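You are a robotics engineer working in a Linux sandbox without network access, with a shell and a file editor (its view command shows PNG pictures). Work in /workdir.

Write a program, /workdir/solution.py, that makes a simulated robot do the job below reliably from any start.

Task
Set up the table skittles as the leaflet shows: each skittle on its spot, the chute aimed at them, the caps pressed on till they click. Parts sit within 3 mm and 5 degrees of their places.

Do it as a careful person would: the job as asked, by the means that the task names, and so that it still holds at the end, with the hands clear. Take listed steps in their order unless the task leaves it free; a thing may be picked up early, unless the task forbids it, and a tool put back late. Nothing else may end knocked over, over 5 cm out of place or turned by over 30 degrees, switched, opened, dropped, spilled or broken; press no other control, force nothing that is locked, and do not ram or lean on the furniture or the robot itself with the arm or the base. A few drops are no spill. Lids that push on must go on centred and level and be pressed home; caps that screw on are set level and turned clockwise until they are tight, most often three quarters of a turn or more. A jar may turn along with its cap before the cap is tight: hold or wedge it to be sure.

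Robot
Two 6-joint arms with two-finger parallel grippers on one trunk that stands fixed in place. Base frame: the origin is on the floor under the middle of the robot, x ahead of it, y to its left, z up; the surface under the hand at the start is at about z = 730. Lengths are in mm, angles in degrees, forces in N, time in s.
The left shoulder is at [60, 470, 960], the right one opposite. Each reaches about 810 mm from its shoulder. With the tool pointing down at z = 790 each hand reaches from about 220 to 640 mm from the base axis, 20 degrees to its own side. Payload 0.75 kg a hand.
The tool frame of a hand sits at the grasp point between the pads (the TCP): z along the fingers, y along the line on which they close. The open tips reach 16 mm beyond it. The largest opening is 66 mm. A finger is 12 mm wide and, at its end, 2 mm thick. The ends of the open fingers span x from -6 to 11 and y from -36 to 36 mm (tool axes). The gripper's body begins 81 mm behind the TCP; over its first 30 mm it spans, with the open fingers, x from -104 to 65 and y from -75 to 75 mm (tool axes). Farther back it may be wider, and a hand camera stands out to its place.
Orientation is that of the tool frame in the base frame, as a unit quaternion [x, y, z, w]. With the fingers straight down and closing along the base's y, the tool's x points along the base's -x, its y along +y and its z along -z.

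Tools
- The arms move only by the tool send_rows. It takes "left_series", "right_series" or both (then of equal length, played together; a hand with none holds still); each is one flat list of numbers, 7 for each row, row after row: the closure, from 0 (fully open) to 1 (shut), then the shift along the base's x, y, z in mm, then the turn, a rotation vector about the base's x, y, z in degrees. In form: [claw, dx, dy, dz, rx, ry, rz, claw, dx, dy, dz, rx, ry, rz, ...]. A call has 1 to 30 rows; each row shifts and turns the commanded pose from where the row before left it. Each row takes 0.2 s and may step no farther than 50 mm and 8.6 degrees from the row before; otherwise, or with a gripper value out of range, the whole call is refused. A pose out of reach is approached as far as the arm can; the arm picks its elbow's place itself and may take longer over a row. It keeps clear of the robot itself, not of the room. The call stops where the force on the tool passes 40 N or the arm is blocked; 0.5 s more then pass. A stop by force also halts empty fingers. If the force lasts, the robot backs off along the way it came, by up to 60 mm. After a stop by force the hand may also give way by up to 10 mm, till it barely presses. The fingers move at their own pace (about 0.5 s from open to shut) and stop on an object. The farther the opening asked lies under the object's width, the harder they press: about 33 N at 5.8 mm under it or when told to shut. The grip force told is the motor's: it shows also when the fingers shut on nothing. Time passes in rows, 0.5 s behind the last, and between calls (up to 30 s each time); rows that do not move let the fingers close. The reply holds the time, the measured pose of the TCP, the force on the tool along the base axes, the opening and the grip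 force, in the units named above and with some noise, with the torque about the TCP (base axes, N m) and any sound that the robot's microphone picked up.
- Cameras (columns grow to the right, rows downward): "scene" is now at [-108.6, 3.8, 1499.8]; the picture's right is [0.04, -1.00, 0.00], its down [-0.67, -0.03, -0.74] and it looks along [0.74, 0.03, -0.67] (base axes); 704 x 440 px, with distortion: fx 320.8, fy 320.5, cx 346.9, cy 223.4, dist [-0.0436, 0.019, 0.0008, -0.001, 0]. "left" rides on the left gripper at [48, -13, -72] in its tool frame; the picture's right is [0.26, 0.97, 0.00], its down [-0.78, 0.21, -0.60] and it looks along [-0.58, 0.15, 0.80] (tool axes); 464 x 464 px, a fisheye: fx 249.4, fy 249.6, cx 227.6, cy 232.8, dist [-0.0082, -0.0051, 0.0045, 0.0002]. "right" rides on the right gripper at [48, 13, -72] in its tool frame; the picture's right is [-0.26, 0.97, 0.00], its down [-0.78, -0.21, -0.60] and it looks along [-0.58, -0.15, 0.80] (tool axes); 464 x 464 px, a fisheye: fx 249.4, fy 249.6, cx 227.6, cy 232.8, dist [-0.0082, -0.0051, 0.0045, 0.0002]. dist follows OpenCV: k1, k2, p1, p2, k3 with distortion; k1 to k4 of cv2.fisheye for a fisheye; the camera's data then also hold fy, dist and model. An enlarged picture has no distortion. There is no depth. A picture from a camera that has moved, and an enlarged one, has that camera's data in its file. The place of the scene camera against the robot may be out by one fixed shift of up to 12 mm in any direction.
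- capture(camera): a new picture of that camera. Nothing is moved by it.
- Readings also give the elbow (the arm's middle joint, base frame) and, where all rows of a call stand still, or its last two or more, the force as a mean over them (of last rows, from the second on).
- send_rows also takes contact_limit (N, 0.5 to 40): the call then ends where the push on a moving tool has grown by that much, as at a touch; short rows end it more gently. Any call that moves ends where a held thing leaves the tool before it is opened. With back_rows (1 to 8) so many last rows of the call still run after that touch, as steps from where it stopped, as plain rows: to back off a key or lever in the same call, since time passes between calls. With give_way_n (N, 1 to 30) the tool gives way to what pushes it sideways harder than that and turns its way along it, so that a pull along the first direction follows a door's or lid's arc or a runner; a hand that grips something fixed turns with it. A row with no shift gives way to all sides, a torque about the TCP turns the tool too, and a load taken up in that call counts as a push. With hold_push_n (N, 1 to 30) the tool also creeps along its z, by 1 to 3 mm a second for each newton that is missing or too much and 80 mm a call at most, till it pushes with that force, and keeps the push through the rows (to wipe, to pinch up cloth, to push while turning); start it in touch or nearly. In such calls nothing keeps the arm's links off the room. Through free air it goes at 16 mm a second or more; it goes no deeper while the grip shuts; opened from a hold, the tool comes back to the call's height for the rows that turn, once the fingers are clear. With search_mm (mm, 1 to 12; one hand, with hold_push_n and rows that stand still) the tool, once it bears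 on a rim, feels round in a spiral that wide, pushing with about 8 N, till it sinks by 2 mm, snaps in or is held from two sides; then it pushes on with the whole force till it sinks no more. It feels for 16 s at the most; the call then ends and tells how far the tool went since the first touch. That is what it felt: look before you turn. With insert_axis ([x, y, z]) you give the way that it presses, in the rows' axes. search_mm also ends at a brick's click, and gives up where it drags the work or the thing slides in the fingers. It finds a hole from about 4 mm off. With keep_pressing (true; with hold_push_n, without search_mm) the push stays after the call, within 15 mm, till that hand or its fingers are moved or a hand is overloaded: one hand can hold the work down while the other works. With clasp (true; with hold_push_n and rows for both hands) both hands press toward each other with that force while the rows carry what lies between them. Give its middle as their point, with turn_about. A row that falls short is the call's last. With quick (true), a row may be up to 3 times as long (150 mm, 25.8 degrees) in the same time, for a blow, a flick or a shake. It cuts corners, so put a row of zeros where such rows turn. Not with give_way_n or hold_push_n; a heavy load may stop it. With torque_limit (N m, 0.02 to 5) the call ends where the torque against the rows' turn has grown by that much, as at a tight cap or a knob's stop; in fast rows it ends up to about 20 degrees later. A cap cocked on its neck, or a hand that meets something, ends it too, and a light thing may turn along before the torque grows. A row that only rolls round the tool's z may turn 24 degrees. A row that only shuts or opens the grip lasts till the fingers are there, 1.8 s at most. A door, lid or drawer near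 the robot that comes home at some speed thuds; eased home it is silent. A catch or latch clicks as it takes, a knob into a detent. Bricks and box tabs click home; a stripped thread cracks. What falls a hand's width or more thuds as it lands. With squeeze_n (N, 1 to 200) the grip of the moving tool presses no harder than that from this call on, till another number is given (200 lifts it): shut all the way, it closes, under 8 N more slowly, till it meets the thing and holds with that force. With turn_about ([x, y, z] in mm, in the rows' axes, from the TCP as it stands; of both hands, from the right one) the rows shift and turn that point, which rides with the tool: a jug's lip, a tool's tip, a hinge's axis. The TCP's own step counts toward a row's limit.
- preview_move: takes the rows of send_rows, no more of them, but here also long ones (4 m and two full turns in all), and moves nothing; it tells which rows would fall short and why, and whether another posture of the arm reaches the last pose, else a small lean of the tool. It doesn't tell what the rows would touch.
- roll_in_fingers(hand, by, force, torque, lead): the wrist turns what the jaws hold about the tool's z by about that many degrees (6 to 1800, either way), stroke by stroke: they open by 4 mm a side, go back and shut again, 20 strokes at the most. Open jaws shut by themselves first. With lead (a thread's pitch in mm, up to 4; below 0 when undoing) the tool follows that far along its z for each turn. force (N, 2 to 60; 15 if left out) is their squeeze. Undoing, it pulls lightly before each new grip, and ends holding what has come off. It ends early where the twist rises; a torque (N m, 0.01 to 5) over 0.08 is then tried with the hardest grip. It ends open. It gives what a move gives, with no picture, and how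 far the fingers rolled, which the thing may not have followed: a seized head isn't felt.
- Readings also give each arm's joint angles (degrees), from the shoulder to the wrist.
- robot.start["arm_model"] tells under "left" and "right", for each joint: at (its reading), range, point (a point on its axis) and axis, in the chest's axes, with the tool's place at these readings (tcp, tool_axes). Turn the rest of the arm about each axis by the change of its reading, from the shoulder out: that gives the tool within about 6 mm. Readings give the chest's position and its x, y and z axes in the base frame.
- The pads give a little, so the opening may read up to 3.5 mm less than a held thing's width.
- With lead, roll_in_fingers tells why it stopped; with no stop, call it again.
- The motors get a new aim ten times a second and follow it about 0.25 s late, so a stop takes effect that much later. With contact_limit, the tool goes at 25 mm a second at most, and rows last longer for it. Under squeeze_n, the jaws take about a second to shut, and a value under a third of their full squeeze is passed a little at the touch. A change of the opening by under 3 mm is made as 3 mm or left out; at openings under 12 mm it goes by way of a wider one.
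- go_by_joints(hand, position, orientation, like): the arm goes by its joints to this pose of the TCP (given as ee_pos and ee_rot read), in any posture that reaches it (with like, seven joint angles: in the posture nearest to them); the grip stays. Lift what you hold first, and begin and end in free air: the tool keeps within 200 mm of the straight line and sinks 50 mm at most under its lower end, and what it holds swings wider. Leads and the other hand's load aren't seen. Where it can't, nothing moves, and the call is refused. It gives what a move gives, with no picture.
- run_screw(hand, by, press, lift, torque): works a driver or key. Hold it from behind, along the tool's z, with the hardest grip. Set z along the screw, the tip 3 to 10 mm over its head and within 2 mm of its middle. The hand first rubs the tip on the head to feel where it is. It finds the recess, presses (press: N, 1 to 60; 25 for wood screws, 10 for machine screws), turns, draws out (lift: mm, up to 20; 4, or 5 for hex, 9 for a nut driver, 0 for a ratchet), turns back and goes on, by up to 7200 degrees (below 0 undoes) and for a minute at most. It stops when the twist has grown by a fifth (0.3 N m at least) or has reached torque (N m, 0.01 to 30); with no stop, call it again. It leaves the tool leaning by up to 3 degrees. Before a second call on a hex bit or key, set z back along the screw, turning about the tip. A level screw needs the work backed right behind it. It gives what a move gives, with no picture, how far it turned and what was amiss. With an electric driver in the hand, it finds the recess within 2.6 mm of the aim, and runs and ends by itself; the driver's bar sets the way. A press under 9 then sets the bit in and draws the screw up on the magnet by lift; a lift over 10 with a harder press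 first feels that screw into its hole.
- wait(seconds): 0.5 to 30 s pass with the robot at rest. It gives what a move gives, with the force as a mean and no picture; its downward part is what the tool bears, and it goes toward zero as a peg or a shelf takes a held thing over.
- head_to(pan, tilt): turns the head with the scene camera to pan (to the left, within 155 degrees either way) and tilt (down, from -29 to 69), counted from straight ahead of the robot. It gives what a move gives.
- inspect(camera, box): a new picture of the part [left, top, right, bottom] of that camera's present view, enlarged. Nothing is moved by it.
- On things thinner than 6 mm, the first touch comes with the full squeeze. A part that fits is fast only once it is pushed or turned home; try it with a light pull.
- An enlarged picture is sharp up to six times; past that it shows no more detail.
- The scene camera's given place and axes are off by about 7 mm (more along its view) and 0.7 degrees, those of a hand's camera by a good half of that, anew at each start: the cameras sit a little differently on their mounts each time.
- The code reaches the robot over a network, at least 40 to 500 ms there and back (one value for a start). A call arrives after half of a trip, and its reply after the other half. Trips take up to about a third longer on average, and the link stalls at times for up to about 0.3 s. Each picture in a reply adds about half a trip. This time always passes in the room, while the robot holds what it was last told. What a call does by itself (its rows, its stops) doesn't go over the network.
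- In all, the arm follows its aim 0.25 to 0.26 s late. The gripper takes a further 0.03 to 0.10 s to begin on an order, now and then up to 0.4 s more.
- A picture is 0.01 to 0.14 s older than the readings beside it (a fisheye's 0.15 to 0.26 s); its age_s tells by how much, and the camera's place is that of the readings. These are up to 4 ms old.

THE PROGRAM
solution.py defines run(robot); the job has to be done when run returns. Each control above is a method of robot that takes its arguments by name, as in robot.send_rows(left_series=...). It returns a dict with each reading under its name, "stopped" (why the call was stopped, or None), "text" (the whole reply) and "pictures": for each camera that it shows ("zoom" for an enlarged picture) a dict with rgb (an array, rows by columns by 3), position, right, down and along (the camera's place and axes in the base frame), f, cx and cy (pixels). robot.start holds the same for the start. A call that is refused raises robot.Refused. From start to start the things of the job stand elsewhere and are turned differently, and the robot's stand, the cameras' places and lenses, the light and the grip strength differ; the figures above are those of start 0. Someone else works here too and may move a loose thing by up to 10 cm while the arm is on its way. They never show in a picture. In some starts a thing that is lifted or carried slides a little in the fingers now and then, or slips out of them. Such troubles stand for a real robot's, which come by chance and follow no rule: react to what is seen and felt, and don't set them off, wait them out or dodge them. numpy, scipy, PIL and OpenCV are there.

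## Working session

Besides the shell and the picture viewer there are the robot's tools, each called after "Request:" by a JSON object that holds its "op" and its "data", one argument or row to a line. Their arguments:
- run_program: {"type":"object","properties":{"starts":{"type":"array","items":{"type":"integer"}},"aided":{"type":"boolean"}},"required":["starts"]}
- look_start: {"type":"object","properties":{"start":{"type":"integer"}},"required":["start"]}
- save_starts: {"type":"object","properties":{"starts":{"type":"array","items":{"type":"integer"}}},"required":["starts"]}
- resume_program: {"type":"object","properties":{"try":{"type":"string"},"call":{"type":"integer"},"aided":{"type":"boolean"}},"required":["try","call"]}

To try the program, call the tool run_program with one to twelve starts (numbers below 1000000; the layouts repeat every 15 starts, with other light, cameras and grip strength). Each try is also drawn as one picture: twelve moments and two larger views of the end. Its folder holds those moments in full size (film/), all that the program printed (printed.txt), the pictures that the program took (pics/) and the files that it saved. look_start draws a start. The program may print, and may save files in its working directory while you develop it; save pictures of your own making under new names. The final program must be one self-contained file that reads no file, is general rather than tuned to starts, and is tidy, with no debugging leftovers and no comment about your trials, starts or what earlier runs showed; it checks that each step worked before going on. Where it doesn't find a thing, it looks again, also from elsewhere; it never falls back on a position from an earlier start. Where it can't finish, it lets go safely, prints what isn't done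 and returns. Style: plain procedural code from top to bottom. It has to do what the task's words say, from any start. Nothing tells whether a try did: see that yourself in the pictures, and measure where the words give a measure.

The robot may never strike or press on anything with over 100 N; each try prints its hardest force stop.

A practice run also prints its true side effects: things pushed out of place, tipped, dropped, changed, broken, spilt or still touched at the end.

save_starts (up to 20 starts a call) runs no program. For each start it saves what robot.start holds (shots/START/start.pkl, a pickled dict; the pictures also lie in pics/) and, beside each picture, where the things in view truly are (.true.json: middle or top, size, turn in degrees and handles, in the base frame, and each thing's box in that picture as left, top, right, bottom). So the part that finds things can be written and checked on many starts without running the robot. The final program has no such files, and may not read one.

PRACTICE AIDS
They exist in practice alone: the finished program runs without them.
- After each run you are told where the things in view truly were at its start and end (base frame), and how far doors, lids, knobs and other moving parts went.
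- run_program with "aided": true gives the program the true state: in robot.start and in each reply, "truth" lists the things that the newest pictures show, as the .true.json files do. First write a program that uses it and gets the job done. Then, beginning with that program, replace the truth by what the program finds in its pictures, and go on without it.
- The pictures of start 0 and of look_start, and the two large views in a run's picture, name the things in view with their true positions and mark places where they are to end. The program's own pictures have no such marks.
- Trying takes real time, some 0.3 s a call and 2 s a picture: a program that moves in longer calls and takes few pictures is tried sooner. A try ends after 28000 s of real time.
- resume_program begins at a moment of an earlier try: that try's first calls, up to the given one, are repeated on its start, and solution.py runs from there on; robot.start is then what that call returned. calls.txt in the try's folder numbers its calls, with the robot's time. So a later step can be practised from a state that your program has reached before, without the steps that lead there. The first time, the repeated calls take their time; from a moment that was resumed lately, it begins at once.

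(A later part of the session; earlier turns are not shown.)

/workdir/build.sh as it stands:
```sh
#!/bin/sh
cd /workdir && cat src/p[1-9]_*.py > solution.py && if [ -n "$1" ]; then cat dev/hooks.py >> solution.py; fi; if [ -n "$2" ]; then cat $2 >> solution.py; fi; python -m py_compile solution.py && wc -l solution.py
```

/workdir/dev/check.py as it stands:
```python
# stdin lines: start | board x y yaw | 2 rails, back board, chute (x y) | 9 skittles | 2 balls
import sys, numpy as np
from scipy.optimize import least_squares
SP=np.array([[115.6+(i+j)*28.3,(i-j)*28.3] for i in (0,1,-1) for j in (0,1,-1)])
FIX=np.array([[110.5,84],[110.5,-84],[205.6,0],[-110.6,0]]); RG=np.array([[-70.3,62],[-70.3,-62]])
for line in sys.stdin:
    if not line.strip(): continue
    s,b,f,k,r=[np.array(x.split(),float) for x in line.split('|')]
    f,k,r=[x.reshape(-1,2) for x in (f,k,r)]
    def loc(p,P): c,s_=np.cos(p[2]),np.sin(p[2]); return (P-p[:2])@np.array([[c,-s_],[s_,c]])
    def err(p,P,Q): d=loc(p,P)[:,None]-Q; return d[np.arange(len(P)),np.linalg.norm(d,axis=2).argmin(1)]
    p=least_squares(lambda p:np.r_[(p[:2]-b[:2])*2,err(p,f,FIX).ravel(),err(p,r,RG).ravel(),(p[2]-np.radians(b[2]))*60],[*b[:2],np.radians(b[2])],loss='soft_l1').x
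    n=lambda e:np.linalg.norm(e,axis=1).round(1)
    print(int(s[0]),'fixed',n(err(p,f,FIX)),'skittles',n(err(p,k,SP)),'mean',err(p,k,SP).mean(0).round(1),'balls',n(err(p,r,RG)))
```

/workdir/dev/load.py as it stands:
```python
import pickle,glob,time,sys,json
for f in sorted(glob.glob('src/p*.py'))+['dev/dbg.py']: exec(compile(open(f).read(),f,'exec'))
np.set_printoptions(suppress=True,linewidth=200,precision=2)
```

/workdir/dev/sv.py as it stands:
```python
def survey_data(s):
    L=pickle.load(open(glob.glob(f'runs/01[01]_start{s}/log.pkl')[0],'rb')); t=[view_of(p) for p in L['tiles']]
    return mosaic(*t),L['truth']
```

```bash
cd /workdir && cat src/p5_find.py src/p7_survey.py
```

```text
# ---------------------------------------------------------------- finding the things

ROWS, COLUMNS, CORNER = 180, 340, np.array([180.0, -680.0])
PLACES = lattice(CORNER[0] + 4 * np.arange(ROWS), CORNER[1] + 4 * np.arange(COLUMNS), [TABLE])
STANDING = (4, 4, 0.7, 0.4, 0.4, 4)


def mosaic(left, right):
    """Joins two enlarged pictures that lie side by side."""
    scale = left['f'] / right['f']
    shift = (left['cx'] - scale * right['cx'], left['cy'] - scale * right['cy'])
    rows, columns = left['rgb'].shape[:2]
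    size = (int(shift[0] + scale * columns), rows)
    rgb = cv2.warpAffine(right['rgb'], np.c_[np.eye(2) * scale, shift], size, borderMode=cv2.BORDER_REPLICATE)
    seam = int(shift[0] + columns) // 2
    rgb[:, :seam] = left['rgb'][:, :seam]
    return {**left, 'rgb': rgb}


def bodies(world, but=None):
    return [(BOARD, world['board'])] + [(KINDS[part['kind']]['shape'], part['T'])
                                        for part in world['parts'] if part is not but]


def new_part(kind, T, slot=None):
    """A known part. It is `hidden` if only a hand's camera has seen it, and `fast` once it has clicked home."""
    return {'kind': kind, 'T': T, 'slot': slot, 'hidden': False, 'fast': False}


def middle_of(part):
    return put(part['T'], KINDS[part['kind']]['shape']['middle'])


def refute(world, part):
    """Forgets a part. It then takes a better fit to find one like it in that place."""
    world['parts'] = [other for other in world['parts'] if other is not part]
    world['refuted'].append((part['kind'], middle_of(part)))


def fallen(part):
    return part['kind'] != 'ball' and lean(part['T']) > 0.3


def over_board(world, points):
    return (abs(put(inv(world['board']), points)[..., :2]) < BOARD['high'][:2]).all(-1)


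def ground_under(world, point):
    return np.array([*point[:2], DECK if over_board(world, point) else TABLE])


def has_colour(view, points, colour):
    P = put(inv(view['T']), points)
    return in_view(view, P) & (likeness(sample(view['rgb'], pixels(view, P)), colour, view['model'] == 'fisheye') > 0.4)


def cells(points):
    """Groups of points that lie near each other."""
    keys = points[:, 0] // 90 * 100 + points[:, 1] // 90
    return [points[keys == key] for key in np.unique(keys)]


def best_board(view, diamonds, sigmas, turns):
    """The board's best fit, given guesses for the pose of its diamond."""
    fits = []
    for guess in diamonds:
        T = fit(view, DIAMOND, guess, sigmas, [], 10)['T']
        for turn in turns:
            fits.append(fit(view, BOARD, T @ frame(R=rot(2, turn)) @ frame(-SPOTS[0]), sigmas, [], 8))
    return max(fits, key=lambda found: found['count'], default=None)


def search_board(view):
    spots = PLACES + (DECK - TABLE) * UP
    spots = spots[has_colour(view, spots, COLOUR['red'])]
    around = np.mean([has_colour(view, spots + 20 * d, COLOUR['green']) for d in ring(6)], 0)
    guesses = []
    for group in cells(spots[around > 0.4]):
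        for yaw in np.arange(0, 90, 4) * DEG:
            poses = frame(group, rot(2, yaw))
            scores = sweep(view, DIAMOND, poses, 3)
            guesses.append((scores.max(), poses[scores.argmax()]))
    guesses = [T for _, T in sorted(guesses, key=lambda guess: -guess[0])[:2]]
    return best_board(view, guesses, (10, 10, 10, 1, 1, 5), np.arange(4) * np.pi / 2)


def candidates(view, world, kind, rest, places, taken):
    """Poses at which a part of this kind may rest, the likeliest first."""
    shape = KINDS[kind]['shape']
    middles = places + 0.7 * put(rest, shape['middle'])
    free = sample(taken, pixels(view, put(inv(view['T']), middles))) == 0
    places = places[free & has_colour(view, middles, shape['colour'])]
    if KINDS[kind]['round'] and abs(rest[2, 2]) > 0.99:
        yaws = [0]
    else:
        yaws = np.arange(0, np.pi if len(KINDS[kind]['turns']) == 2 else 2 * np.pi, 5 / shape['radius'])
    guesses = []
    for group in cells(places):
        for yaw in yaws:
            poses = frame(group, rot(2, yaw)) @ rest
            scores = sweep(view, shape, poses, 2.2, taken)
            guesses += zip(scores[scores > 0.33], poses[scores > 0.33])
    return [T for _, T in sorted(guesses, key=lambda guess: -guess[0])]


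def inner_points(shape, T, scales):
    return put(T, np.vstack([corners.mean(0) + s * (corners - corners.mean(0)) for corners in shape['corners'] for s in scales]))


def shows_colour(view, shape, T, others):
    """Whether what is in sight of a part at T has the part's colour."""
    to_camera, points = inv(view['T']), inner_points(shape, T, (0.5, 0.75))
    P = put(to_camera, points)
    seen = in_view(view, P) & ~blocked(P, [(other, to_camera @ pose) for other, pose in others], 0.5)
    return has_colour(view, points[seen], shape['colour']).sum() >= 0.25 * seen.sum()


def overlaps(others, shape, T):
    """Whether a part at T would lie inside one of the other bodies."""
    points = inner_points(shape, T, (0.1, 0.35, 0.6, 0.8))
    return any(((put(inv(pose), points) @ planes[:, :3].T + planes[:, 3]).max(1) < 0).any()
               for other, pose in others for planes in other['solids'])


def lies_loose(view, world, shape, T):
    """Whether the table or known things show around the foot of a part at T."""
    seen_at = inv(view['T']) @ T
    P, out = across(outline(shape, seen_at), seen_at)
    uv = pixels(view, P + 4 * out)[np.argsort(put(view['T'], P)[:, 2])]
    uv = uv[sample(silhouettes(view, [(shape, T)]), uv) == 0]
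    uv = uv[:len(uv) // 2 + 1]
    known = sample(silhouettes(view, bodies(world)), uv) > 0
    return np.sum(known | (likeness(sample(view['rgb'], uv), COLOUR['table']) > 0.3)) > 0.8 * len(uv)


def missing(world, kind):
    return KINDS[kind]['count'] - sum(part['kind'] == kind for part in world['parts'])


def search_parts(view, world, kind, rest, places, screens, least):
    """Adds the parts of this kind that rest so at these places and show at least that share of their outline."""
    shape, tried = KINDS[kind]['shape'], []
    nudges = frame(lattice(np.arange(-24.0, 25, 2), [0], [0]))
    for T in candidates(view, world, kind, rest, places, silhouettes(view, [*bodies(world)[1:], *screens])):
        middle, others = put(T, shape['middle']), [*bodies(world), *screens]
        if not missing(world, kind) or len(tried) > 30:
            break
        if any(norm(middle - other) < 0.3 * shape['radius'] + 4 for other in tried) or overlaps(others, shape, T):
            continue
        tried.append(middle)
        found = fit(view, shape, T, STANDING, others, 6)
        if not KINDS[kind]['round']:
            poses = found['T'] @ nudges
            found = fit(view, shape, poses[sweep(view, shape, poses, 1.5).argmax()], STANDING, others, 5)
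        doubts = sum(name == kind and norm(middle - place) < 10 for name, place in world['refuted'])
        doubts += kind == 'pale skittle' and over_board(world, middle)  # the wood's marks may look like one
        if found['share'] < least + 0.12 * doubts - 0.18 * (kind == 'cap') or found['sight'] < 0.35:
            continue
        if overlaps(others, shape, found['T']) or not shows_colour(view, shape, found['T'], others):
            continue
        if not KINDS[kind]['round'] or lies_loose(view, world, shape, found['T']):
            world['parts'].append(new_part(kind, found['T']))


def search_missing(view, world, region, passes, screens=()):
    """Seeks the missing parts, on the table before on the board. A pass is a way to rest and the least share."""
    aboard = over_board(world, region)
    for way, least in passes:
        for places in (region[~aboard], region[aboard] + (DECK - TABLE) * UP):
            known = None
            while known != len(world['parts']) and len(places):
                known = len(world['parts'])
                for kind, about in KINDS.items():
                    if way < len(about['rests']) and missing(world, kind):
                        search_parts(view, world, kind, about['rests'][way], places, screens, least)


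def search_close(view, world, fingers, middle):
    """Seeks the missing parts around a point with a hand's camera, whose word then counts over the scene camera's."""
    known, refuted = len(world['parts']), world['refuted']
    world['refuted'] = []
    passes = [(way, least) for least in (0.9, 0.8) for way in range(4)]
    search_missing(view, world, PLACES[norm((PLACES - middle)[:, :2]) < 170], passes, [fingers])
    world['refuted'] = refuted
    for part in world['parts'][known:]:
        part['hidden'] = True


def square(size):
    return np.ones((size, size), np.uint8)


def clutter(view, world):
    """How high unknown things may stand at each place, and where the table's top lies."""
    rgb = cv2.GaussianBlur(view['rgb'], (0, 0), 1.2)
    table = (likeness(rgb, COLOUR['table']) > 0.3).astype(np.uint8)
    _, labels, sizes, _ = cv2.connectedComponentsWithStats(cv2.erode(table, square(9)))
    widest = (labels == 1 + sizes[1:, 4].argmax()).astype(np.uint8)
    top = cv2.fillConvexPoly(np.zeros_like(table), cv2.convexHull(cv2.findNonZero(widest)), 1)
    known = cv2.dilate(silhouettes(view, bodies(world)), square(9))
    unknown = cv2.morphologyEx((1 - table) * (1 - known), cv2.MORPH_OPEN, square(4))
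    unknown = cv2.morphologyEx(unknown, cv2.MORPH_CLOSE, square(5))
    labels = cv2.connectedComponents(unknown)[1]
    white = np.bincount(labels.ravel(), likeness(rgb, COLOUR['white']).ravel() > 0.3)
    paper = ((white > 0.4 * np.bincount(labels.ravel())) & (white > 2000))[labels] * unknown

    feet = pixels(view, put(inv(view['T']), PLACES))
    standing = np.flatnonzero(sample(unknown * top, feet))
    heights = np.zeros(len(PLACES), np.float32)
    for height in range(5, 300, 5):
        heights[standing] = height
        uv = pixels(view, put(inv(view['T']), PLACES[standing] + height * UP))
        standing = standing[sample(unknown, np.maximum(uv, 0)) > 0]
    heights, leans_back = heights.reshape(ROWS, -1), sample(paper, feet).reshape(ROWS, -1) > 0
    for i in range(1, ROWS):
        heights[i] = np.where(leans_back[i], np.minimum(heights[i], heights[i - 1] + 11), heights[i])
    return heights, sample(top, feet).reshape(ROWS, -1)


# ---------------------------------------------------------------- surveying and calibrating

def scene_view(robot, world):
    view = mosaic(*[view_of(robot.inspect(camera='scene', box=box)['pictures']['zoom'], world['gains'])
                    for box in world['boxes']])
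    return {**view, 'T': world['level'] @ view['T']}


def levelled(board):
    return frame((*board[:2, 3], DECK), rot(2, heading(board)))


def new_world(robot):
    """Turns the head to the table and finds the board, whose top then serves as the level."""
    for tilt in (48, 44, 52):
        robot.head_to(pan=0, tilt=tilt)
        view = view_of(robot.capture(camera='scene')['pictures']['scene'])
        uv = pixels(view, put(inv(view['T']), [(200, 540, TABLE), (200, -600, TABLE), (840, 0, TABLE + 70)]))
        (left, bottom), (right, _), (_, top) = np.clip(uv, 0, np.array(view['rgb'].shape[1::-1]) - 1).astype(int).tolist()
        middle = (left + right) // 2
        plinth = pixels(view, put(inv(view['T']), lattice(range(100, 181, 10), range(-300, 301, 10), [PLINTH[1]])))
        world = {'boxes': ([left, top, middle + 4, bottom], [middle - 4, top, right, bottom]),
                 'gains': balance(sample(view['rgb'], plinth), (0.01, 0, 0)),
                 'level': np.eye(4), 'parts': [], 'refuted': [], 'tries': [], 'lost': None, 'variety': 0.0}
        found = search_board(scene_view(robot, world))
        if found and found['share'] > 0.6:
            return {**world, 'board': levelled(found['T']), 'level': levelled(found['T']) @ inv(found['T'])}
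    raise Trouble('the board was not found')


def settled(world, kind, T):
    """The resting pose that is nearest to a fitted one."""
    about = KINDS[kind]
    middle = put(T, about['shape']['middle'])
    alike = T @ about['turns']
    nearness = alike[:, 2, :3] @ np.array(about['rests'])[:, 2, :3].T
    turn, way = np.unravel_index(nearness.argmax(), nearness.shape)
    T, rest = alike[turn], about['rests'][way]
    axis = 0 if abs(rest[2, 0]) < 0.5 else 2
    yaw = np.arctan2(T[1, axis], T[0, axis]) - np.arctan2(rest[1, axis], rest[0, axis])
    return frame(ground_under(world, middle), rot(2, yaw)) @ rest


def astray(kind, A, B):
    """How far a part's marks at the pose A lie to the side of those at B, and how far above."""
    gaps = put(A, KINDS[kind]['marks']) - put(B, KINDS[kind]['marks'])
    return norm(gaps[:, :2]).max(), gaps[:, 2].max()


def occupant(world, slot):
    return next((part for part in world['parts'] if part['slot'] is slot), None)


def seats(world, kind):
    """The slots whose pins or rings centre a part of this kind, each with the poses that it can have there."""
    turns = KINDS[kind]['turns'][:1 if KINDS[kind]['round'] else 2]
    slots = [slot for slot in SLOTS if slot['kind'] == kind and 'skittle' not in kind]
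    return [(slot, world['board'] @ slot['T'] @ turn) for slot in slots for turn in turns]


def search_seats(view, world):
    """Adds the missing parts that sit in their slots."""
    for kind, about in KINDS.items():
        for slot, T in seats(world, kind):
            if id(slot) in world['tries'] and missing(world, kind) and not occupant(world, slot):
                found = fit(view, about['shape'], T, (1, 1, 0.5, 0.3, 0.3, 1), bodies(world), 3)
                if (found['share'] > 0.72 and astray(kind, found['T'], T)[0] < 2.6
                        and shows_colour(view, about['shape'], T, bodies(world))):
                    world['parts'].append(new_part(kind, found['T'], slot))


def survey(robot, world):
    """Follows the board and the known parts in the scene camera, and seeks the others."""
    view = scene_view(robot, world)
    found = fit(view, BOARD, world['board'], STANDING, bodies(world)[1:], 8)
    if found['share'] < 0.62:
        found = max(found, search_board(view) or found, key=lambda choice: choice['share'])
    board = levelled(found['T'])
    for part in world['parts']:
        if over_board(world, middle_of(part)):
            part['T'] = board @ inv(world['board']) @ part['T']
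    world['board'], kept = board, []
    for part in world['parts']:
        found = fit(view, KINDS[part['kind']]['shape'], part['T'], STANDING, bodies(world, part), 5)
        stays = part['slot'] and found['share'] > 0.4 and astray(part['kind'], found['T'], part['T'])[0] < 3
        if stays or found['sight'] < 0.3 or part['hidden'] or part['fast']:
            kept.append(part)
        elif found['share'] > 0.65 and not any(astray(part['kind'], found['T'], T)[0] < 3 and abs(T - found['T'])[2, 3] < 3
                                               for _, T in seats(world, part['kind'])):
            part.update(T=settled(world, part['kind'], found['T']), slot=None)
            kept.append(part)
    world['parts'] = kept
    search_seats(view, world)
    search_missing(view, world, PLACES, ((0, 0.88), (0, 0.74), (1, 0.74), (2, 0.74), (3, 0.74)))
    world['clutter'], world['top'] = clutter(view, world)


def viewpoints(arm, world, space, aim, scatter):
    """Tool poses well clear of all things, from which the hand's camera looks at about this point."""
    rng, count = np.random.default_rng(0), 3000
    azimuth, tilt, roll = rng.uniform((-np.pi, 0, -np.pi), (np.pi, 0.75, np.pi), (count, 3)).T
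    R = rot(2, azimuth) @ rot(1, tilt) @ DOWN @ rot(2, roll)
    back = arm['mount'][:3, 3] + np.outer(rng.uniform(220, 420, count), arm['mount'][:3, 2])
    poses = frame(aim + rng.uniform(-1, 1, (count, 1)) * scatter - (R @ back[..., None])[..., 0], R)
    q, p = joints_for(arm, poses), poses[:, :3, 3]
    poses = poses[reachable(arm, q) & (q[:, 1] > -12 * DEG) & (q[:, 2] > 45 * DEG) & (q[:, 4] > 25 * DEG) & (abs(q[:, 5]) < 160 * DEG)
                  & (p[:, 2] > TABLE + 155) & (p[:, 2] < TABLE + 240) & (p[:, 0] > 240) & (abs(p[:, 1]) < 400)]
    skin = put(poses, hand_points(66)[::3])
    return poses[(skin[..., 2] - 40 > widened(space[3], 36)[cell_of(skin)]).all(1)]


def sight_board(view, world, fingers, wide):
    """The board as a hand's camera sees it. A wide search turns the camera about till the diamond fits."""
    guess, sigmas = world['board'], (10, 10, 10, 3, 3, 3)
    if wide:
        swings = np.arange(-15, 15, 0.6) * DEG
        turns = Rotation.from_rotvec(lattice(swings, swings, np.arange(-9, 10, 3) * DEG)).as_matrix()
        poses = view['T'] @ frame(R=turns) @ inv(view['T']) @ guess @ frame(SPOTS[0])
        guess = best_board(view, [poses[sweep(view, DIAMOND, poses, 3).argmax()]], sigmas, [0])['T']
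    others = [(shape, guess @ inv(world['board']) @ T) for shape, T in bodies(world)[1:]]
    return fit(view, BOARD, guess, sigmas, [*others, fingers], 12, view['T'][:3, 3])


def fit_arm(arm, sightings, board):
    """Sets the errors of the arm's foot, joints and tool so that all sightings show the board in one place."""
    sigmas = np.r_[15, 15, 4, np.array([0.7, 0.7, 1.5, 4, 4, 4, 4, 4, 4]) * DEG, 1.5, 1.5, 1.5, np.full(3, 0.7 * DEG)]
    centre = frame(board[:3, 3])

    def errors(x):
        arm.update(base=centre @ twist((x * sigmas)[:6]) @ inv(centre), offsets=(x * sigmas)[6:12], tool=twist((x * sigmas)[12:]))
        return np.concatenate([x] + [weight @ untwist(inv(tool_pose(arm, q) @ arm['mount'] @ seen) @ board)
                                     for q, seen, weight in sightings])

    errors(least_squares(errors, np.zeros(18), loss='soft_l1', f_scale=2.5).x)


def calibrate(robot, arm, world):
    """Looks at the board from poses that differ in all joints, to learn where the hand truly is."""
    space, sightings, visited = space_of(world), [], [arm['q']]
    while len(sightings) < 10 and len(visited) < 18:
        wide = len(sightings) < 3
        aim, scatter = put(world['board'], SPOTS[0] * wide), world['board'][:3, 0] * 170 * (not wide)
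        poses = viewpoints(arm, world, space, aim, scatter)
        gaps = norm((joints_for(arm, poses)[:, None] - visited) * [2, 2, 1.5, 1, 1, 0.5]).min(1)
        travel(robot, arm, poses[gaps.argmax() if sightings else norm(poses[:, :3, 3] - aim).argmin()], space)
        view, fingers = look(robot, arm)
        visited.append(arm['q'])
        see_fingers(view, arm)
        found = sight_board(view, world, fingers, wide)
        if found['share'] > 0.55 and found['count'] > 70:
            seen = inv(view['T']) @ found['T']
            doubt = np.linalg.inv(found['info']) + spread((0.6, 0.6, 0.6, 0.15, 0.15, 0.15), inv(seen))
            sightings.append((arm['q'], seen, np.linalg.cholesky(np.linalg.inv(doubt)).T))
            fit_arm(arm, sightings, world['board'])
    if len(sightings) < 6:
        raise Trouble(f"the {arm['hand']} hand's camera does not find the board")


def park(robot, arm, world):
    """Takes the arm out of the scene camera's way."""
    q = backward(arm['hand'], PARKING[arm['hand']])
    if abs(arm['goal'] - q).max() > 6 * DEG:
        glide(robot, arm, [*route(arm, tool_pose(arm, q), space_of(world))[0], q])
        anchor(robot, arm)


def look_around(robot, arms, world, kind):
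    """Seeks the parts that the scene camera misses with the hands' cameras."""
    for hand, arm in arms.items():
        space = space_of(world)
        for aim in lattice([330, 500, 670], SIDE[hand] * np.array([60, 250, 440]), [TABLE]):
            poses = viewpoints(arm, world, space, aim, np.zeros(3))
            if len(poses) and missing(world, kind):
                travel(robot, arm, poses[(poses @ arm['mount'])[:, 2, 2].argmin()], space)
                view, fingers = look(robot, arm)
                search_close(view, world, fingers, aim)
        park(robot, arm, world)
```

```bash
cd /workdir && cat src/p6_plan.py; cat dev/t67.py
```

```text
# ---------------------------------------------------------------- planning

CELLS = lattice(CORNER[0] - 1 + 2 * np.arange(2 * ROWS), CORNER[1] - 1 + 2 * np.arange(2 * COLUMNS)).reshape(2 * ROWS, -1, 2)
BERTHS = ((2, np.inf), (6, 2.0), (12, 0.7), (22, 0.25))  # what it costs to come this near to a thing
TIPS = np.array([0, -14, 14, -22, 22, -30, 30]) * DEG
YAWS = np.array([-45, -32, -20, 20, 32, 45]) * DEG
RELAY = 3.0
PLINTH = (205, 850)  # how far ahead and how high the robot's own body reaches
WALLS = 660


def cell_of(points):
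    index = ((points[..., :2] - CELLS[0, 0]) / 2 + 0.5).astype(int)
    return np.clip(index[..., 0], 0, 2 * ROWS - 1), np.clip(index[..., 1], 0, 2 * COLUMNS - 1)


def raised(heights, things):
    """The height map with these bodies in it."""
    heights = heights.copy()
    for shape, T in things:
        for planes, corners in zip(shape['solids'], shape['corners']):
            rows, columns = cell_of(put(T, corners))
            patch = np.s_[rows.min():rows.max() + 1, columns.min():columns.max() + 1]
            normals = planes[:, :3] @ T[:3, :3].T
            slant = np.where(abs(normals[:, 2]) < 1e-6, 1e-6, normals[:, 2])
            z = (normals @ T[:3, 3] - planes[:, 3] - CELLS[patch] @ normals[:, :2].T) / slant
            top, bottom = np.where(slant > 0, z, np.inf).min(-1), np.where(slant < 0, z, -np.inf).max(-1)
            heights[patch] = np.maximum(heights[patch], np.where(top > bottom, top, 0))
    return heights


def widened(heights, berth):
    return cv2.dilate(heights, cv2.getStructuringElement(cv2.MORPH_ELLIPSE, (berth + 1, berth + 1)))


def space_of(world, but=None):
    """Height maps of all things, widened by each berth."""
    heights = raised(TABLE + world['clutter'].repeat(2, 0).repeat(2, 1), bodies(world, but))
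    heights[CELLS[..., 0] < PLINTH[0]] = PLINTH[1]
    heights[abs(CELLS[..., 1]) > WALLS] = 2 * TABLE
    return [widened(heights, berth) for berth, _ in BERTHS]


def hand_cost(arm, poses, points, space):
    """How awkward these tool poses are; infinite where the hand cannot come straight down to them."""
    q = joints_for(arm, poses)
    able = (leeway(arm, q) > 0.7 * DEG) & reachable(arm, joints_for(arm, shifted(poses, 90 * UP))) & (poses[:, 2, 2] < -0.55)
    q, T, costs = q[able], poses[able], np.full(len(poses), np.inf)
    tilt, slant = np.arccos(np.minimum(-T[:, 2, 2], 1)), np.arccos(T[:, 2, :3] @ unit(arm['mount'][:3, 3]))
    cost = 0.4 * (tilt / (35 * DEG)) ** 2 + 0.6 * (slant / (60 * DEG)) ** 2
    cost += (np.maximum(50 * DEG - q[:, 2], 0) / (25 * DEG)) ** 2 + 0.8 * np.maximum(3 - leeway(arm, q) / DEG, 0)
    cost += 0.05 * np.maximum(np.maximum(LIMITS[0] - q, q - LIMITS[1])[:, 3:].max(1) / DEG + 12, 0)
    skin = put(T, points)
    cell = cell_of(skin)
    for (berth, price), heights in zip(BERTHS, space):
        headroom = np.minimum(berth, 1.5 + 0.2 * (16 - points[:, 2]))
        cost[(skin[..., 2] - headroom < heights[cell]).any(1)] += price
    costs[able] = cost
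    return costs


def options(arm, kind, T, holds, space, skews=np.zeros((1, 3)), wide=False):
    """For each grip on a part at T, the least cost and the tool pose that has it.

    A grip may be askew by one of the rotation vectors `skews`; the part then comes into line with the closing fingers.
    """
    about = KINDS[kind]
    poses = T @ about['turns'][:, None] @ holds
    pivots, turns = frame((poses @ PINCH)[..., :3, 3]), frame(R=Rotation.from_rotvec(skews).as_matrix())
    poses = (pivots @ turns[:, None, None] @ inv(pivots) @ poses).reshape(-1, len(holds), 4, 4)
    costs = np.full(poses.shape[:2], np.inf)
    space = [raised(space[0], [(about['shape'], T)]), *space[1:]]
    for i, jaws in enumerate(about['jaws']):
        slope = np.tile(abs((T @ about['turns'])[:, 2, 1 + i]), len(skews))[:, None] + np.zeros(len(holds))
        fitting = (slope < (0.3 if about['round'] else 0.12)) & [jaws_for(kind, hold) is jaws for hold in holds]
        costs[fitting] = hand_cost(arm, poses[fitting], hand_points(66) if wide else jaws['hand'], space) + 3 * slope[fitting]
    costs += np.repeat(0.6 * skews.any(1) + (norm(skews) / (30 * DEG)) ** 2, len(about['turns']))[:, None]
    return costs.min(0), poses[costs.argmin(0), np.arange(len(holds))]


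def grip_prices(kind):
    """Grips far from a part's handle cost more, and so do those that hide a skittle from the camera."""
    about = KINDS[kind]
    points = put(about['grips'], [(PAD, 0, 8)])[:, 0]
    best, span = about['handle']
    return ((points[:, 0] - best) / span) ** 2 + 0.6 * (points[:, 2] < about['shape']['high'][2] - 45) * about['round']


def stations(world, kind, rests, space):
    """Poses on bare, level ground at which a part can be set down: most between the arms, some before each."""
    about, found = KINDS[kind], []
    places = lattice(np.arange(250.0, 640, 15), np.arange(-405.0, 406, 15), [TABLE])
    places += np.outer(over_board(world, places), (DECK - TABLE) * UP)
    between = np.maximum(*[norm(places - shoulder(hand)) for hand in SIDE])
    before = [norm(places - (380, 300 * side, TABLE)) for side in SIDE.values()]
    hollows = -widened(-space[0] * (CELLS[..., 0] > 235) * world['top'].repeat(2, 0).repeat(2, 1), 16)
    for rest in rests:
        corners = put(rest, np.vstack(about['shape']['corners']))
        low, high = corners.min(0), corners.max(0)
        footprint = lattice(*[np.linspace(low[i], high[i], 2 + int((high[i] - low[i]) / 12)) for i in (0, 1)], [0])
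        upright = rest[2, 2] > 0.99
        yaws = np.arange(0, 2 * np.pi / (len(about['turns']) if upright else 1) - 0.01, 30 * DEG)
        for yaw in yaws:
            poses = frame(places, rot(2, yaw))
            cell = cell_of(put(poses, footprint))
            free = ((space[3][cell] < places[:, 2:] + 1) & (hollows[cell] > places[:, 2:] - 1)).all(1)
            free &= upright | (places[:, 2] == TABLE)
            for distances in [between] * 7 + before * 2 if len(yaws) == 1 else [between] * 2 + before:
                if free.any():
                    best = np.where(free, distances, np.inf).argmin()
                    found.append(poses[best] @ rest)
                    free &= norm(places - places[best]) > 60
    return found


def plan(arms, world, part, target, space, crosswise=False):
    """The cheapest way to bring a part to the target, or to any station if that is None.

    Gives its cost and its first leg: the arm, the tool pose at which it grips, the grip, and where it sets the part.
    A grip that lies `crosswise` to the part, with the fingers wide open, reaches farther.
    """
    kind = part['kind']
    about = KINDS[kind]
    prices = grip_prices(kind) + world['variety'] * np.random.random(len(about['grips']))
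    tips = TIPS if lean(part['T']) < 0.1 and not about['round'] else [0]
    skews = np.outer(YAWS, UP) if crosswise else np.outer(tips, part['T'][:3, 0])
    starts = [options(arm, kind, part['T'], about['grips'], space, skews, crosswise) for arm in arms.values()]
    if kind == 'ball':
        starts = [(0 * prices + costs.min(), poses[[costs.argmin()] * len(prices)]) for costs, poses in starts]
    first = np.concatenate([costs + prices for costs, _ in starts])
    if not np.isfinite(first).any():
        return np.inf, None

    def costs_at(T):
        return np.concatenate([options(arm, kind, T, about['grips'], space)[0] for arm in arms.values()])

    stops, costs, to_go = [], np.zeros((0, len(first))), np.zeros(0)
    if target is not None:
        stops, costs, to_go = [target], costs_at(target)[None], np.zeros(1)
    if target is None or not (first + costs).min() <= first.min() + costs.min() + RELAY:
        rests = about['rests'] if fallen(part) else about['rests'][:1]
        spare = stations(world, kind, rests, space)
        stops, costs = stops + spare, np.vstack([costs, *map(costs_at, spare)])
        to_go = np.r_[to_go, np.full(len(spare), 0 if target is None else np.inf)]
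        for _ in range(4):
            arrival = (costs + to_go[:, None]).min(0, initial=np.inf)
            to_go = np.minimum(to_go, RELAY + (costs + np.tile(prices, 2) + arrival).min(1))
    totals = first + costs + to_go[:, None]
    if not np.isfinite(totals).any():
        return np.inf, None
    stop, grip = np.unravel_index(totals.argmin(), totals.shape)
    side, grip = divmod(grip, len(prices))
    arm, hold = list(arms.values())[side], about['grips'][grip]
    end = options(arm, kind, stops[stop], hold[None], space)[1][0]
    return totals.min(), {'arm': arm, 'start': starts[side][1][grip], 'hold': hold, 'to': end @ inv(hold),
                          'opening': 66 if crosswise else jaws_for(kind, hold)['opening'],
                          'arrives': target is not None and stop == 0}


def wanted_for(world, slot):
    """The loose parts that may move next for a slot, each with its target: the slot, or None to get it out of the way."""
    target, shape = world['board'] @ slot['T'], KINDS[slot['kind']]['shape']
    loose = sorted((part for part in world['parts'] if not part['slot']), key=lambda part: norm(middle_of(part) - target[:3, 3]))
    in_the_way = [part for part in loose if overlaps([(shape, target)], KINDS[part['kind']]['shape'], part['T'])
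                  or fallen(part) and over_board(world, middle_of(part))]
    if in_the_way:
        return [(part, target if len(in_the_way) == 1 and part['kind'] == slot['kind'] else None) for part in in_the_way]
    return [(part, target) for part in loose if part['kind'] == slot['kind']]


def choose(arms, world, wanted):
    """The part to move next, its first leg and its target. That may be a neighbour that hems a wanted part in."""
    best = (np.inf, None, None, None)
    for part, target in wanted:
        cost, leg = plan(arms, world, part, target, space_of(world, part))
        best = min(best, (cost, part, leg, target), key=lambda choice: choice[0])
        if best[0] < 1.5 + RELAY:
            return best[1:]
    for part, target in wanted[:2]:
        middle, room = middle_of(part), KINDS[part['kind']]['shape']['radius'] + 110
        near = sorted((other for other in world['parts'] if other is not part and norm(middle_of(other) - middle) < room
                       and not (other['slot'] and other['slot']['entry'])), key=lambda other: norm(middle_of(other) - middle))
        elsewhere = {**world, 'top': world['top'] * (norm(PLACES - middle) > room + 30).reshape(ROWS, -1)}
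        for group in [[other] for other in near[:3]] + [near[:count + 1] for count in range(1, len(near))]:
            cost = RELAY * sum(1 + 3 * bool(other['slot']) for other in group)
            if cost + RELAY < best[0]:
                cleared = {**world, 'parts': [rest for rest in world['parts'] if all(rest is not other for other in group)]}
                cost += plan(arms, cleared, part, target, space_of(cleared, part))[0]
                for other in group if cost < best[0] else []:
                    extra, leg = plan(arms, elsewhere, other, None, space_of(world, other))
                    best = min(best, (cost + extra, other, leg, None), key=lambda choice: choice[0])
    for part, _ in wanted if best[1] is None else []:
        cost, leg = plan(arms, world, part, None, space_of(world, part), crosswise=True)
        best = min(best, (cost, part, leg, None), key=lambda choice: choice[0])
    return best[1:]


def moving_points(arm):
    points = hand_points(66 * (1 - arm['claw']))
    if arm['load']:
        points = np.vstack([points, put(arm['load']['held'], KINDS[arm['load']['kind']]['shape']['edges'][:, :3])])
    return points


def route(arm, T, space):
    """Joint angles from where the arm is, up and over all things to above T, and how high above T they end."""
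    points, A = moving_points(arm), tool_pose(arm, arm['goal'])
    heights = [max(TABLE + 120 - put(end, points)[:, 2].min(), least) for end, least in ((A, 0), (T, 15))]
    up, down = column(arm, A, heights[0]), column(arm, T, heights[1])
    halfway = tool_pose(arm, (up[-1] + down[-1]) / 2)
    inward, best = unit((shoulder(arm['hand']) - halfway[:3, 3]) * [1, 1, 0]), (-np.inf, [])
    for higher, nearer in sorted(lattice([0, 40, 80, 140], [0, 50, 110]), key=sum):
        via = joints_for(arm, shifted(halfway, higher * UP + nearer * inward))
        if reachable(arm, via):
            skin = put(tool_pose(arm, np.vstack([np.linspace(up[-1], via, 16), np.linspace(via, down[-1], 16)])), points)
            cell = cell_of(skin)
            merit = sum(min((skin[..., 2] - layer[cell]).min(), 20) for layer in space[1:])
            best = max(best, (merit, [via]), key=lambda choice: choice[0])
    return up[1:] + best[1], heights[1]


def low_route(arm, T, space):
    """A route for a load, if there is one, that keeps close to the ground and so rather goes round things than over them."""
    points, ends = moving_points(arm), (arm['goal'], joints_for(arm, T))
    strides = norm(np.diff(put(tool_pose(arm, np.linspace(*ends, 9)), points), axis=0)).max(1)
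    line = tool_pose(arm, np.linspace(*ends, 4 + int(strides.sum() / 12)))
    aside = np.outer(np.sin(np.linspace(0, np.pi, len(line))), unit(np.cross(UP, (line[-1] - line[0])[:3, 3])))
    best = (np.inf, None)
    for bulge in np.linspace(-1, 1, 11) * min(norm((line[-1] - line[0])[:2, 3]) / 2, 160):
        skin = put(shifted(line, bulge * aside), points)
        tops = (space[3][cell_of(skin)] + 22 - skin[..., 2]).max(1) + line[:, 2, 3]
        tops[[0, -1]] = np.maximum(tops[[0, -1]], line[[0, -1], 2, 3] + (0, 15))
        lifts = minimum_filter1d(maximum_filter1d(tops, 9), 7) - line[:, 2, 3]
        poses = shifted(line, bulge * aside + np.outer(lifts, UP))
        q, path = joints_for(arm, poses), (poses @ arm['load']['held'])[:, :3, 3]
        if reachable(arm, q).all() and abs(np.diff(q, axis=0)).max() < 45 * DEG:
            exposure = norm(np.diff(path, axis=0)) @ (path[1:, 2] - TABLE + 10)
            choice = (exposure, (column(arm, line[0], lifts[0])[1:] + list(q[1:-1]), lifts[-1]))
            best = min(best, choice, key=lambda choice: choice[0])
    return best[1]


def travel(robot, arm, T, space):
    approach, height = arm['load'] and low_route(arm, T, space) or route(arm, T, space)
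    lower(robot, arm, T, height, approach, 0.8)
# truth at the end against the post-release measurement, skittles; and re-picks without a complaint
exec(open('dev/lib.py').read())
exec(open('dev/check.py').read().split('for line in sys.stdin')[0])
def loc(p,P): c,s_=np.cos(p[2]),np.sin(p[2]); return (P-p[:2])@np.array([[c,-s_],[s_,c]])
def err(p,P,Q): d=loc(p,P)[:,None]-Q; return d[np.arange(len(P)),np.linalg.norm(d,axis=2).argmin(1)]
rows=[]
for tag in sys.argv[1:]:
  for line in open('dev/truth%s.txt'%tag):
    s,b,f,k,r=[np.array(x.split(),float) for x in line.split('|')]; f,k,r=[x.reshape(-1,2) for x in (f,k,r)]
    p=least_squares(lambda p:np.r_[(p[:2]-b[:2])*2,err(p,f,FIX).ravel(),err(p,r,RG).ravel(),(p[2]-np.radians(b[2]))*60],[*b[:2],np.radians(b[2])],loss='soft_l1').x
    K=loc(p,k); d,looks,worlds,cal=load_run('%s_start%d'%(tag,s[0])); last={}
    for l in open(d+'/log.txt'):
        if 'PLACED' in l and 'skittle' in l:
            n=int(l.split()[0]); items=looks[n][2]
            B=[x for x in items if x[0]=='board'][-1][2]; S=[x for x in items if 'skittle' in x[0]][-1][2]
            after=(inv(B)@S)[:2,3]; j=norm(SP-after).argmin()
            if j in last: print('replaced',tag,s,last[j][0],n)
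            last[j]=(n,after-SP[j],K[norm(K-SP[j]).argmin()]-SP[j],unit(after-inv(B)[:2,3]))
    for j,(n,a,t,u) in last.items(): rows.append([s[0],n,j,*a,*t,norm(a),norm(t),norm(t-a),(t-a)@u])
R=np.array(rows); np.set_printoptions(precision=1)
print(len(R),'diff sd',(R[:,5:7]-R[:,3:5]).std(0),'mean',(R[:,5:7]-R[:,3:5]).mean(0),'along view %.2f %.2f'%(R[:,-1].mean(),R[:,-1].std())); print(R[(R[:,9]>1.4)|(R[:,8]>2.3)])
```

```bash
cd /workdir && ls shots | head -30; ls shots/0 shots/0/pics; cat shots/0/pics/000_scene.true.json | head -c 2500; echo; cat dev/truth025.txt; python dev/check.py < dev/truth025.txt; python dev/check.py < dev/truth023.txt
```

```text
0
1
10
11
12
13
14
2
3
4
5
6
7
8
9
shots/0:
pics
start.pkl

shots/0/pics:
000_left.json
000_left.png
000_left.true.json
000_right.json
000_right.png
000_right.true.json
000_scene.json
000_scene.png
000_scene.true.json
{"time_s": 0.0, "things": [{"name": "skittle board", "centre": [525.0, -70.0, 759.0], "size": [440.0, 190.0, 58.0], "yaw": -90.0, "tilt": 0, "foot_top_z": [730.0, 788.0], "box": [297, 239, 452, 298]}, {"name": "side rail", "centre": [656.0, 55.0, 745.0], "size": [212.0, 18.0, 30.0], "yaw": -92.0, "tilt": 0, "foot_top_z": [730.0, 760.0], "box": [303, 228, 367, 243]}, {"name": "side rail", "centre": [663.0, -181.0, 745.0], "size": [212.0, 18.0, 30.0], "yaw": -92.0, "tilt": 0, "foot_top_z": [730.0, 760.0], "box": [374, 229, 438, 244]}, {"name": "green back board", "centre": [778.0, -389.0, 755.0], "size": [146.0, 18.0, 50.0], "yaw": 44.0, "tilt": 0, "foot_top_z": [730.0, 780.0], "box": [442, 207, 481, 230]}, {"name": "red chute", "centre": [733.0, 377.0, 762.0], "size": [141.0, 38.0, 64.0], "yaw": 153.0, "tilt": 0, "foot_top_z": [730.0, 794.0]}, {"name": "pale skittle", "centre": [514.0, 222.0, 766.0], "size":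 [22.0, 22.0, 72.0], "yaw": 55.0, "tilt": 0, "foot_top_z": [730.0, 802.0], "box": [273, 253, 281, 271]}, {"name": "pale skittle", "centre": [459.0, 215.0, 766.0], "size": [22.0, 22.0, 72.0], "yaw": 146.0, "tilt": 0, "foot_top_z": [730.0, 802.0], "box": [271, 267, 280, 286]}, {"name": "pale skittle", "centre": [463.0, 317.0, 766.0], "size": [22.0, 22.0, 72.0], "yaw": 124.0, "tilt": 0, "foot_top_z": [730.0, 802.0], "box": [235, 264, 246, 284]}, {"name": "pale skittle", "centre": [585.0, 218.0, 766.0], "size": [22.0, 22.0, 72.0], "yaw": -116.0, "tilt": 0, "foot_top_z": [730.0, 802.0], "box": [280, 246, 286, 255]}, {"name": "red skittle", "centre": [638.0, 224.0, 766.0], "size": [22.0, 22.0, 72.0], "yaw": -178.0, "tilt": 0, "foot_top_z": [730.0, 802.0]}, {"name": "pale skittle", "centre": [509.0, 290.0, 766.0], "size": [22.0, 22.0, 72.0], "yaw": -72.0, "tilt": 0, "foot_top_z": [730.0, 802.0], "box": [250, 253, 259, 272]}, {"name": "pale skittle", "centre": [362.0, 203.0, 766.0], "size": [22.0, 22.0, 72.0], "yaw": 10.0, "tilt": 0, "foot_top_z": [730.0, 802.0], "box": [268, 296, 278, 316]}, {"name": "pale skittle", "centre": [393.0, 139.0, 766.0], "size": [22.0, 22.0, 72.0], "yaw": -105.0, "tilt": 0, "foot_top_z": [730.0, 802.0], "box": [294, 288, 302, 306]}, {"name": "pale skittle", "centre": [287.0, 284.0, 766.0], "size": [22.0, 22.0, 72.0], "yaw": -173.0, "tilt": 0, "foot_top_z": [730.0, 802.0], "box": [228, 320, 241, 340]}, {"name": "cream ball", "centre": [518.0, -337.0, 744.0], "size": [28.0, 28.0, 28.0], "yaw": -151.0, "tilt": 0, "foot_top_z": [730.0, 7
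103|516 -86 -91|598 -198 429 -195 511 -291 518 25|513 -144 485 -172 456 -200 541 -172 511 -201 540 -230 570 -203 483 -229 511 -258|455 -15 579 -17
105|525 -70 -90|609 -181 441 -179 524 -275 524 41|554 -214 524 -128 496 -215 552 -158 523 -186 525 -242 495 -158 580 -184 468 -186|463 0 587 0
106|521 -71 -91|603 -183 435 -179 517 -276 524 40|490 -157 546 -214 548 -158 519 -128 517 -186 462 -185 576 -186 490 -213 517 -242|585 -2 461 1
110|393 -99 91|307 11 475 11 390 107 393 -210|393 -43 363 -12 389 75 420 -12 390 18 363 45 448 16 334 15 420 46|455 -168 331 -169
111|419 -85 -71.5|533 -163 374 -215 483 -280 383 21|508 -177 473 -158 435 -230 472 -248 454 -195 419 -176 489 -211 437 -138 400 -213|338 -38 455 1
113|472 -100 -89|557 -209 389 -211 474 -306 472 8|502 -187 443 -188 444 -243 503 -243 472 -215 474 -272 529 -215 474 -159 417 -216|409 -31 533 -30
119|525 -70 -90|609 -179 441 -179 525 -275 524 41|555 -157 525 -242 470 -186 526 -129 526 -186 554 -213 583 -185 498 -156 498 -213|587 0 463 0
103 fixed [0.5 0.6 0.8 0.4] skittles [1.8 1.  0.9 2.2 2.5 1.2 0.3 1.5 1.3] mean [-0.5 -1.2] balls [0.6 0.2]
105 fixed [0.6 1.3 0.7 1.1] skittles [1.1 1.2 1.3 1.2 1.7 0.5 1.6 2.  0.6] mean [ 0.2 -0.5] balls [0.5 0.3]
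106 fixed [0.2 0.4 0.4 0.3] skittles [1.2 1.3 0.7 2.  1.8 0.2 1.7 1.  1. ] mean [-0.9 -0.4] balls [0.2 0.2]
110 fixed [0.4 1.5 0.5 0.7] skittles [3.3 0.3 2.4 0.7 1.8 0.4 1.3 1.3 1. ] mean [-0.2  0.1] balls [0.6 0.8]
111 fixed [0.3 1.2 0.5 1.2] skittles [0.9 0.7 2.2 1.  1.2 0.7 2.4 2.8 1.5] mean [-0.8 -0.8] balls [0.5 0.6]
113 fixed [0.9 0.5 0.2 2.6] skittles [0.9 1.5 1.8 1.6 1.4 0.6 0.8 1.5 0.6] mean [-0.5  0. ] balls [0.6 0.7]
119 fixed [1.1 1.3 0.3 0.8] skittles [1.7 0.1 1.7 1.1 1.2 0.9 1.4 1.7 1.4] mean [-0.1  1.1] balls [0.7 0.5]
99 fixed [1.1 0.3 0.5 0.7] skittles [1.1 1.2 0.3 0.2 1.6 1.3 2.3 2.  1.8] mean [-1.1 -0.2] balls [0.7 0.6]
100 fixed [0.  0.4 0.3 0.2] skittles [0.7 1.3 1.2 1.4 2.  1.9 1.2 1.2 0.8] mean [ 0.3 -0.8] balls [0.4 0.8]
101 fixed [1.1 0.8 0.4 0.3] skittles [1.3 2.1 2.1 0.9 0.6 1.1 1.2 0.7 1.4] mean [-0.6 -1. ] balls [0.3 0.4]
102 fixed [0.9 0.1 1.6 1. ] skittles [0.3 2.5 1.2 1.3 0.9 1.2 2.5 0.2 0.6] mean [-0.6 -0. ] balls [0.2 0.7]
108 fixed [0.5 0.4 0.8 0.6] skittles [2.  0.2 0.8 1.1 1.5 0.5 1.1 1.4 1.1] mean [-0.7 -0.2] balls [0.4 0.1]
109 fixed [1.1 0.2 0.8 0.4] skittles [1.7 1.3 1.1 1.  1.  0.5 1.8 1.5 1.4] mean [-0.4  1. ] balls [0.7 1.1]
112 fixed [0.6 1.2 0.5 0.5] skittles [1.2 0.6 1.7 0.9 2.4 1.7 0.6 0.7 0.5] mean [-0.1 -0.6] balls [0.3 0.6]
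```

View /workdir/start0/pics/000_scene.png

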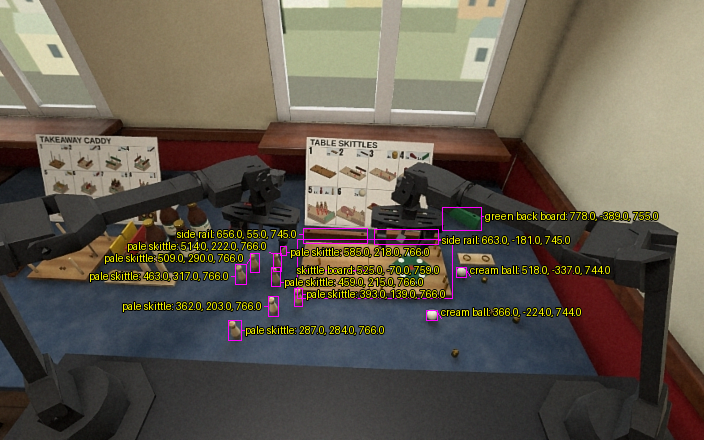

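```bash
cd /workdir && export OMP_NUM_THREADS=1 OPENBLAS_NUM_THREADS=1 && sed -i 's/115.6+(i+j)\*28.3,(i-j)\*28.3/115+(i+j)*28.28,(i-j)*28.28/; s/FIX=np.array(\[\[110.5,84\],\[110.5,-84\],\[205.6,0\],\[-110.6,0\]\]); RG=np.array(\[\[-70.3,62\],\[-70.3,-62\]\])/FIX=np.array([[110,84],[110,-84],[205,0],[-110,0]]); RG=np.array([[-70,62],[-70,-62]])/' dev/check.py && cat dev/truth023.txt dev/truth025.txt | python dev/check.py; ./build.sh dev; (time python dev/t17.py 2 0 1 2 3 4 5 6 7 > /tmp/t17a.txt 2>&1) 2>/tmp/ta & (cd /workdir; python dev/t17.py 2 8 9 10 11 12 13 14 > /tmp/t17b.txt 2>&1); wait; cat /tmp/t17a.txt /tmp/t17b.txt | cut -c1-260 | tail -60
```

```text
99 fixed [0.7 0.6 1.  1.3] skittles [0.9 0.8 0.5 0.5 1.5 1.  1.7 1.5 1.3] mean [-0.5 -0.2] balls [0.3 0.3]
100 fixed [0.5 0.1 0.5 0.8] skittles [1.2 1.9 0.7 1.9 2.4 2.2 1.  1.3 0.4] mean [ 0.8 -0.8] balls [0.2 0.5]
101 fixed [0.8 0.7 0.4 0.8] skittles [1.1 1.7 2.1 0.6 0.7 1.1 1.2 1.  1.1] mean [-0.  -1.1] balls [0.4 0.3]
102 fixed [1.2 0.4 1.1 1.3] skittles [0.7 2.  1.8 0.9 1.4 0.8 2.1 0.6 0.3] mean [ 0. -0.] balls [0.3 0.4]
108 fixed [0.3 0.8 0.5 0.2] skittles [1.5 0.5 0.3 1.2 1.3 0.5 0.9 0.8 1. ] mean [-0.1 -0.2] balls [0.1 0.3]
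109 fixed [0.6 0.6 0.6 1. ] skittles [1.8 0.8 1.2 0.5 0.9 0.8 1.5 1.7 1.3] mean [0.1 1. ] balls [0.4 0.7]
112 fixed [0.7 0.8 0.8 1.1] skittles [1.1 1.  1.5 1.4 2.1 2.  0.9 0.2 0.9] mean [ 0.4 -0.6] balls [0.4 0.3]
103 fixed [0.6 0.9 0.6 1. ] skittles [1.6 0.7 0.9 1.8 2.4 1.1 0.8 1.6 1.3] mean [ 0.  -1.2] balls [0.3 0.4]
105 fixed [1.  0.8 0.4 1.4] skittles [1.4 0.8 1.9 1.6 2.  0.7 2.  1.6 1.2] mean [ 0.8 -0.5] balls [0.2 0.1]
106 fixed [0.4 0.1 0.3 0.9] skittles [1.1 0.8 0.4 1.6 1.8 0.5 1.2 0.5 0.6] mean [-0.3 -0.4] balls [0.3 0.5]
110 fixed [0.8 1.  1.  1.2] skittles [2.8 0.5 2.9 0.2 2.3 0.9 0.7 0.9 1.5] mean [0.3 0.2] balls [0.3 0.5]
111 fixed [0.2 0.8 0.6 1.8] skittles [1.  0.3 2.  0.8 1.3 0.2 1.9 2.3 1.7] mean [-0.3 -0.8] balls [0.2 0.5]
113 fixed [0.5 0.2 0.7 2. ] skittles [0.9 1.7 1.4 1.4 1.2 0.4 0.7 1.5 0.5] mean [0. 0.] balls [0.3 0.4]
119 fixed [0.6 0.8 0.3 1.1] skittles [1.8 0.7 2.  1.3 1.6 0.7 1.5 1.4 1.2] mean [0.5 1.1] balls [0.4 0.3]
1931 solution.py
0 25s [[-0.0, 1.0], [2.0, -1.0]] rail:6.3/2
1 26s [[2.0, 1.0], [1.0, 1.0]] rail:7.5/2
2 9s [[-1.0, -1.0], [2.0, 1.0]] rail:3.4/1 rail:3.5/1
3 24s [[-5.0, 1.0], [-0.0, -2.0]] rail:7.5/2 chut:2.7/1
4 29s [[-0.0, 3.0], [0.0, -3.0]] rail:6.2/2 chut:3.0/2
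5 9s [[-3.0, -0.0], [-2.0, 1.0]] 
6 23s [[4.0, -5.0], [3.0, 1.0]] rail:4.0/2
7 25s [[1.0, -1.0], [3.0, -1.0]] rail:6.1/2
8 23s [[-3.0, -3.0], [2.0, 2.0]] rail:3.6/2
9 21s [[0.0, -3.0], [1.0, -1.0]] rail:4.6/2
10 16s [[-1.0, -2.0], [2.0, 1.0]] rail:5.0/1 chut:6.0/1
11 24s [[3.0, 2.0], [-0.0, 1.0]] rail:5.0/2 ball:2.5/1
12 22s [[2.0, 1.0], [-3.0, -0.0]] rail:3.4/2 cap:3.9/1
13 31s [[-6.0, 2.0], [0.0, -1.0]] AWAY pale:0.3/1 rail:5.2/2 chut:3.1/1
14 25s [[-2.0, -3.0], [1.0, 2.0]] rail:5.2/2
```

```bash
cd /workdir; cp -r src dev/src_026
```

```text
(no output)
```

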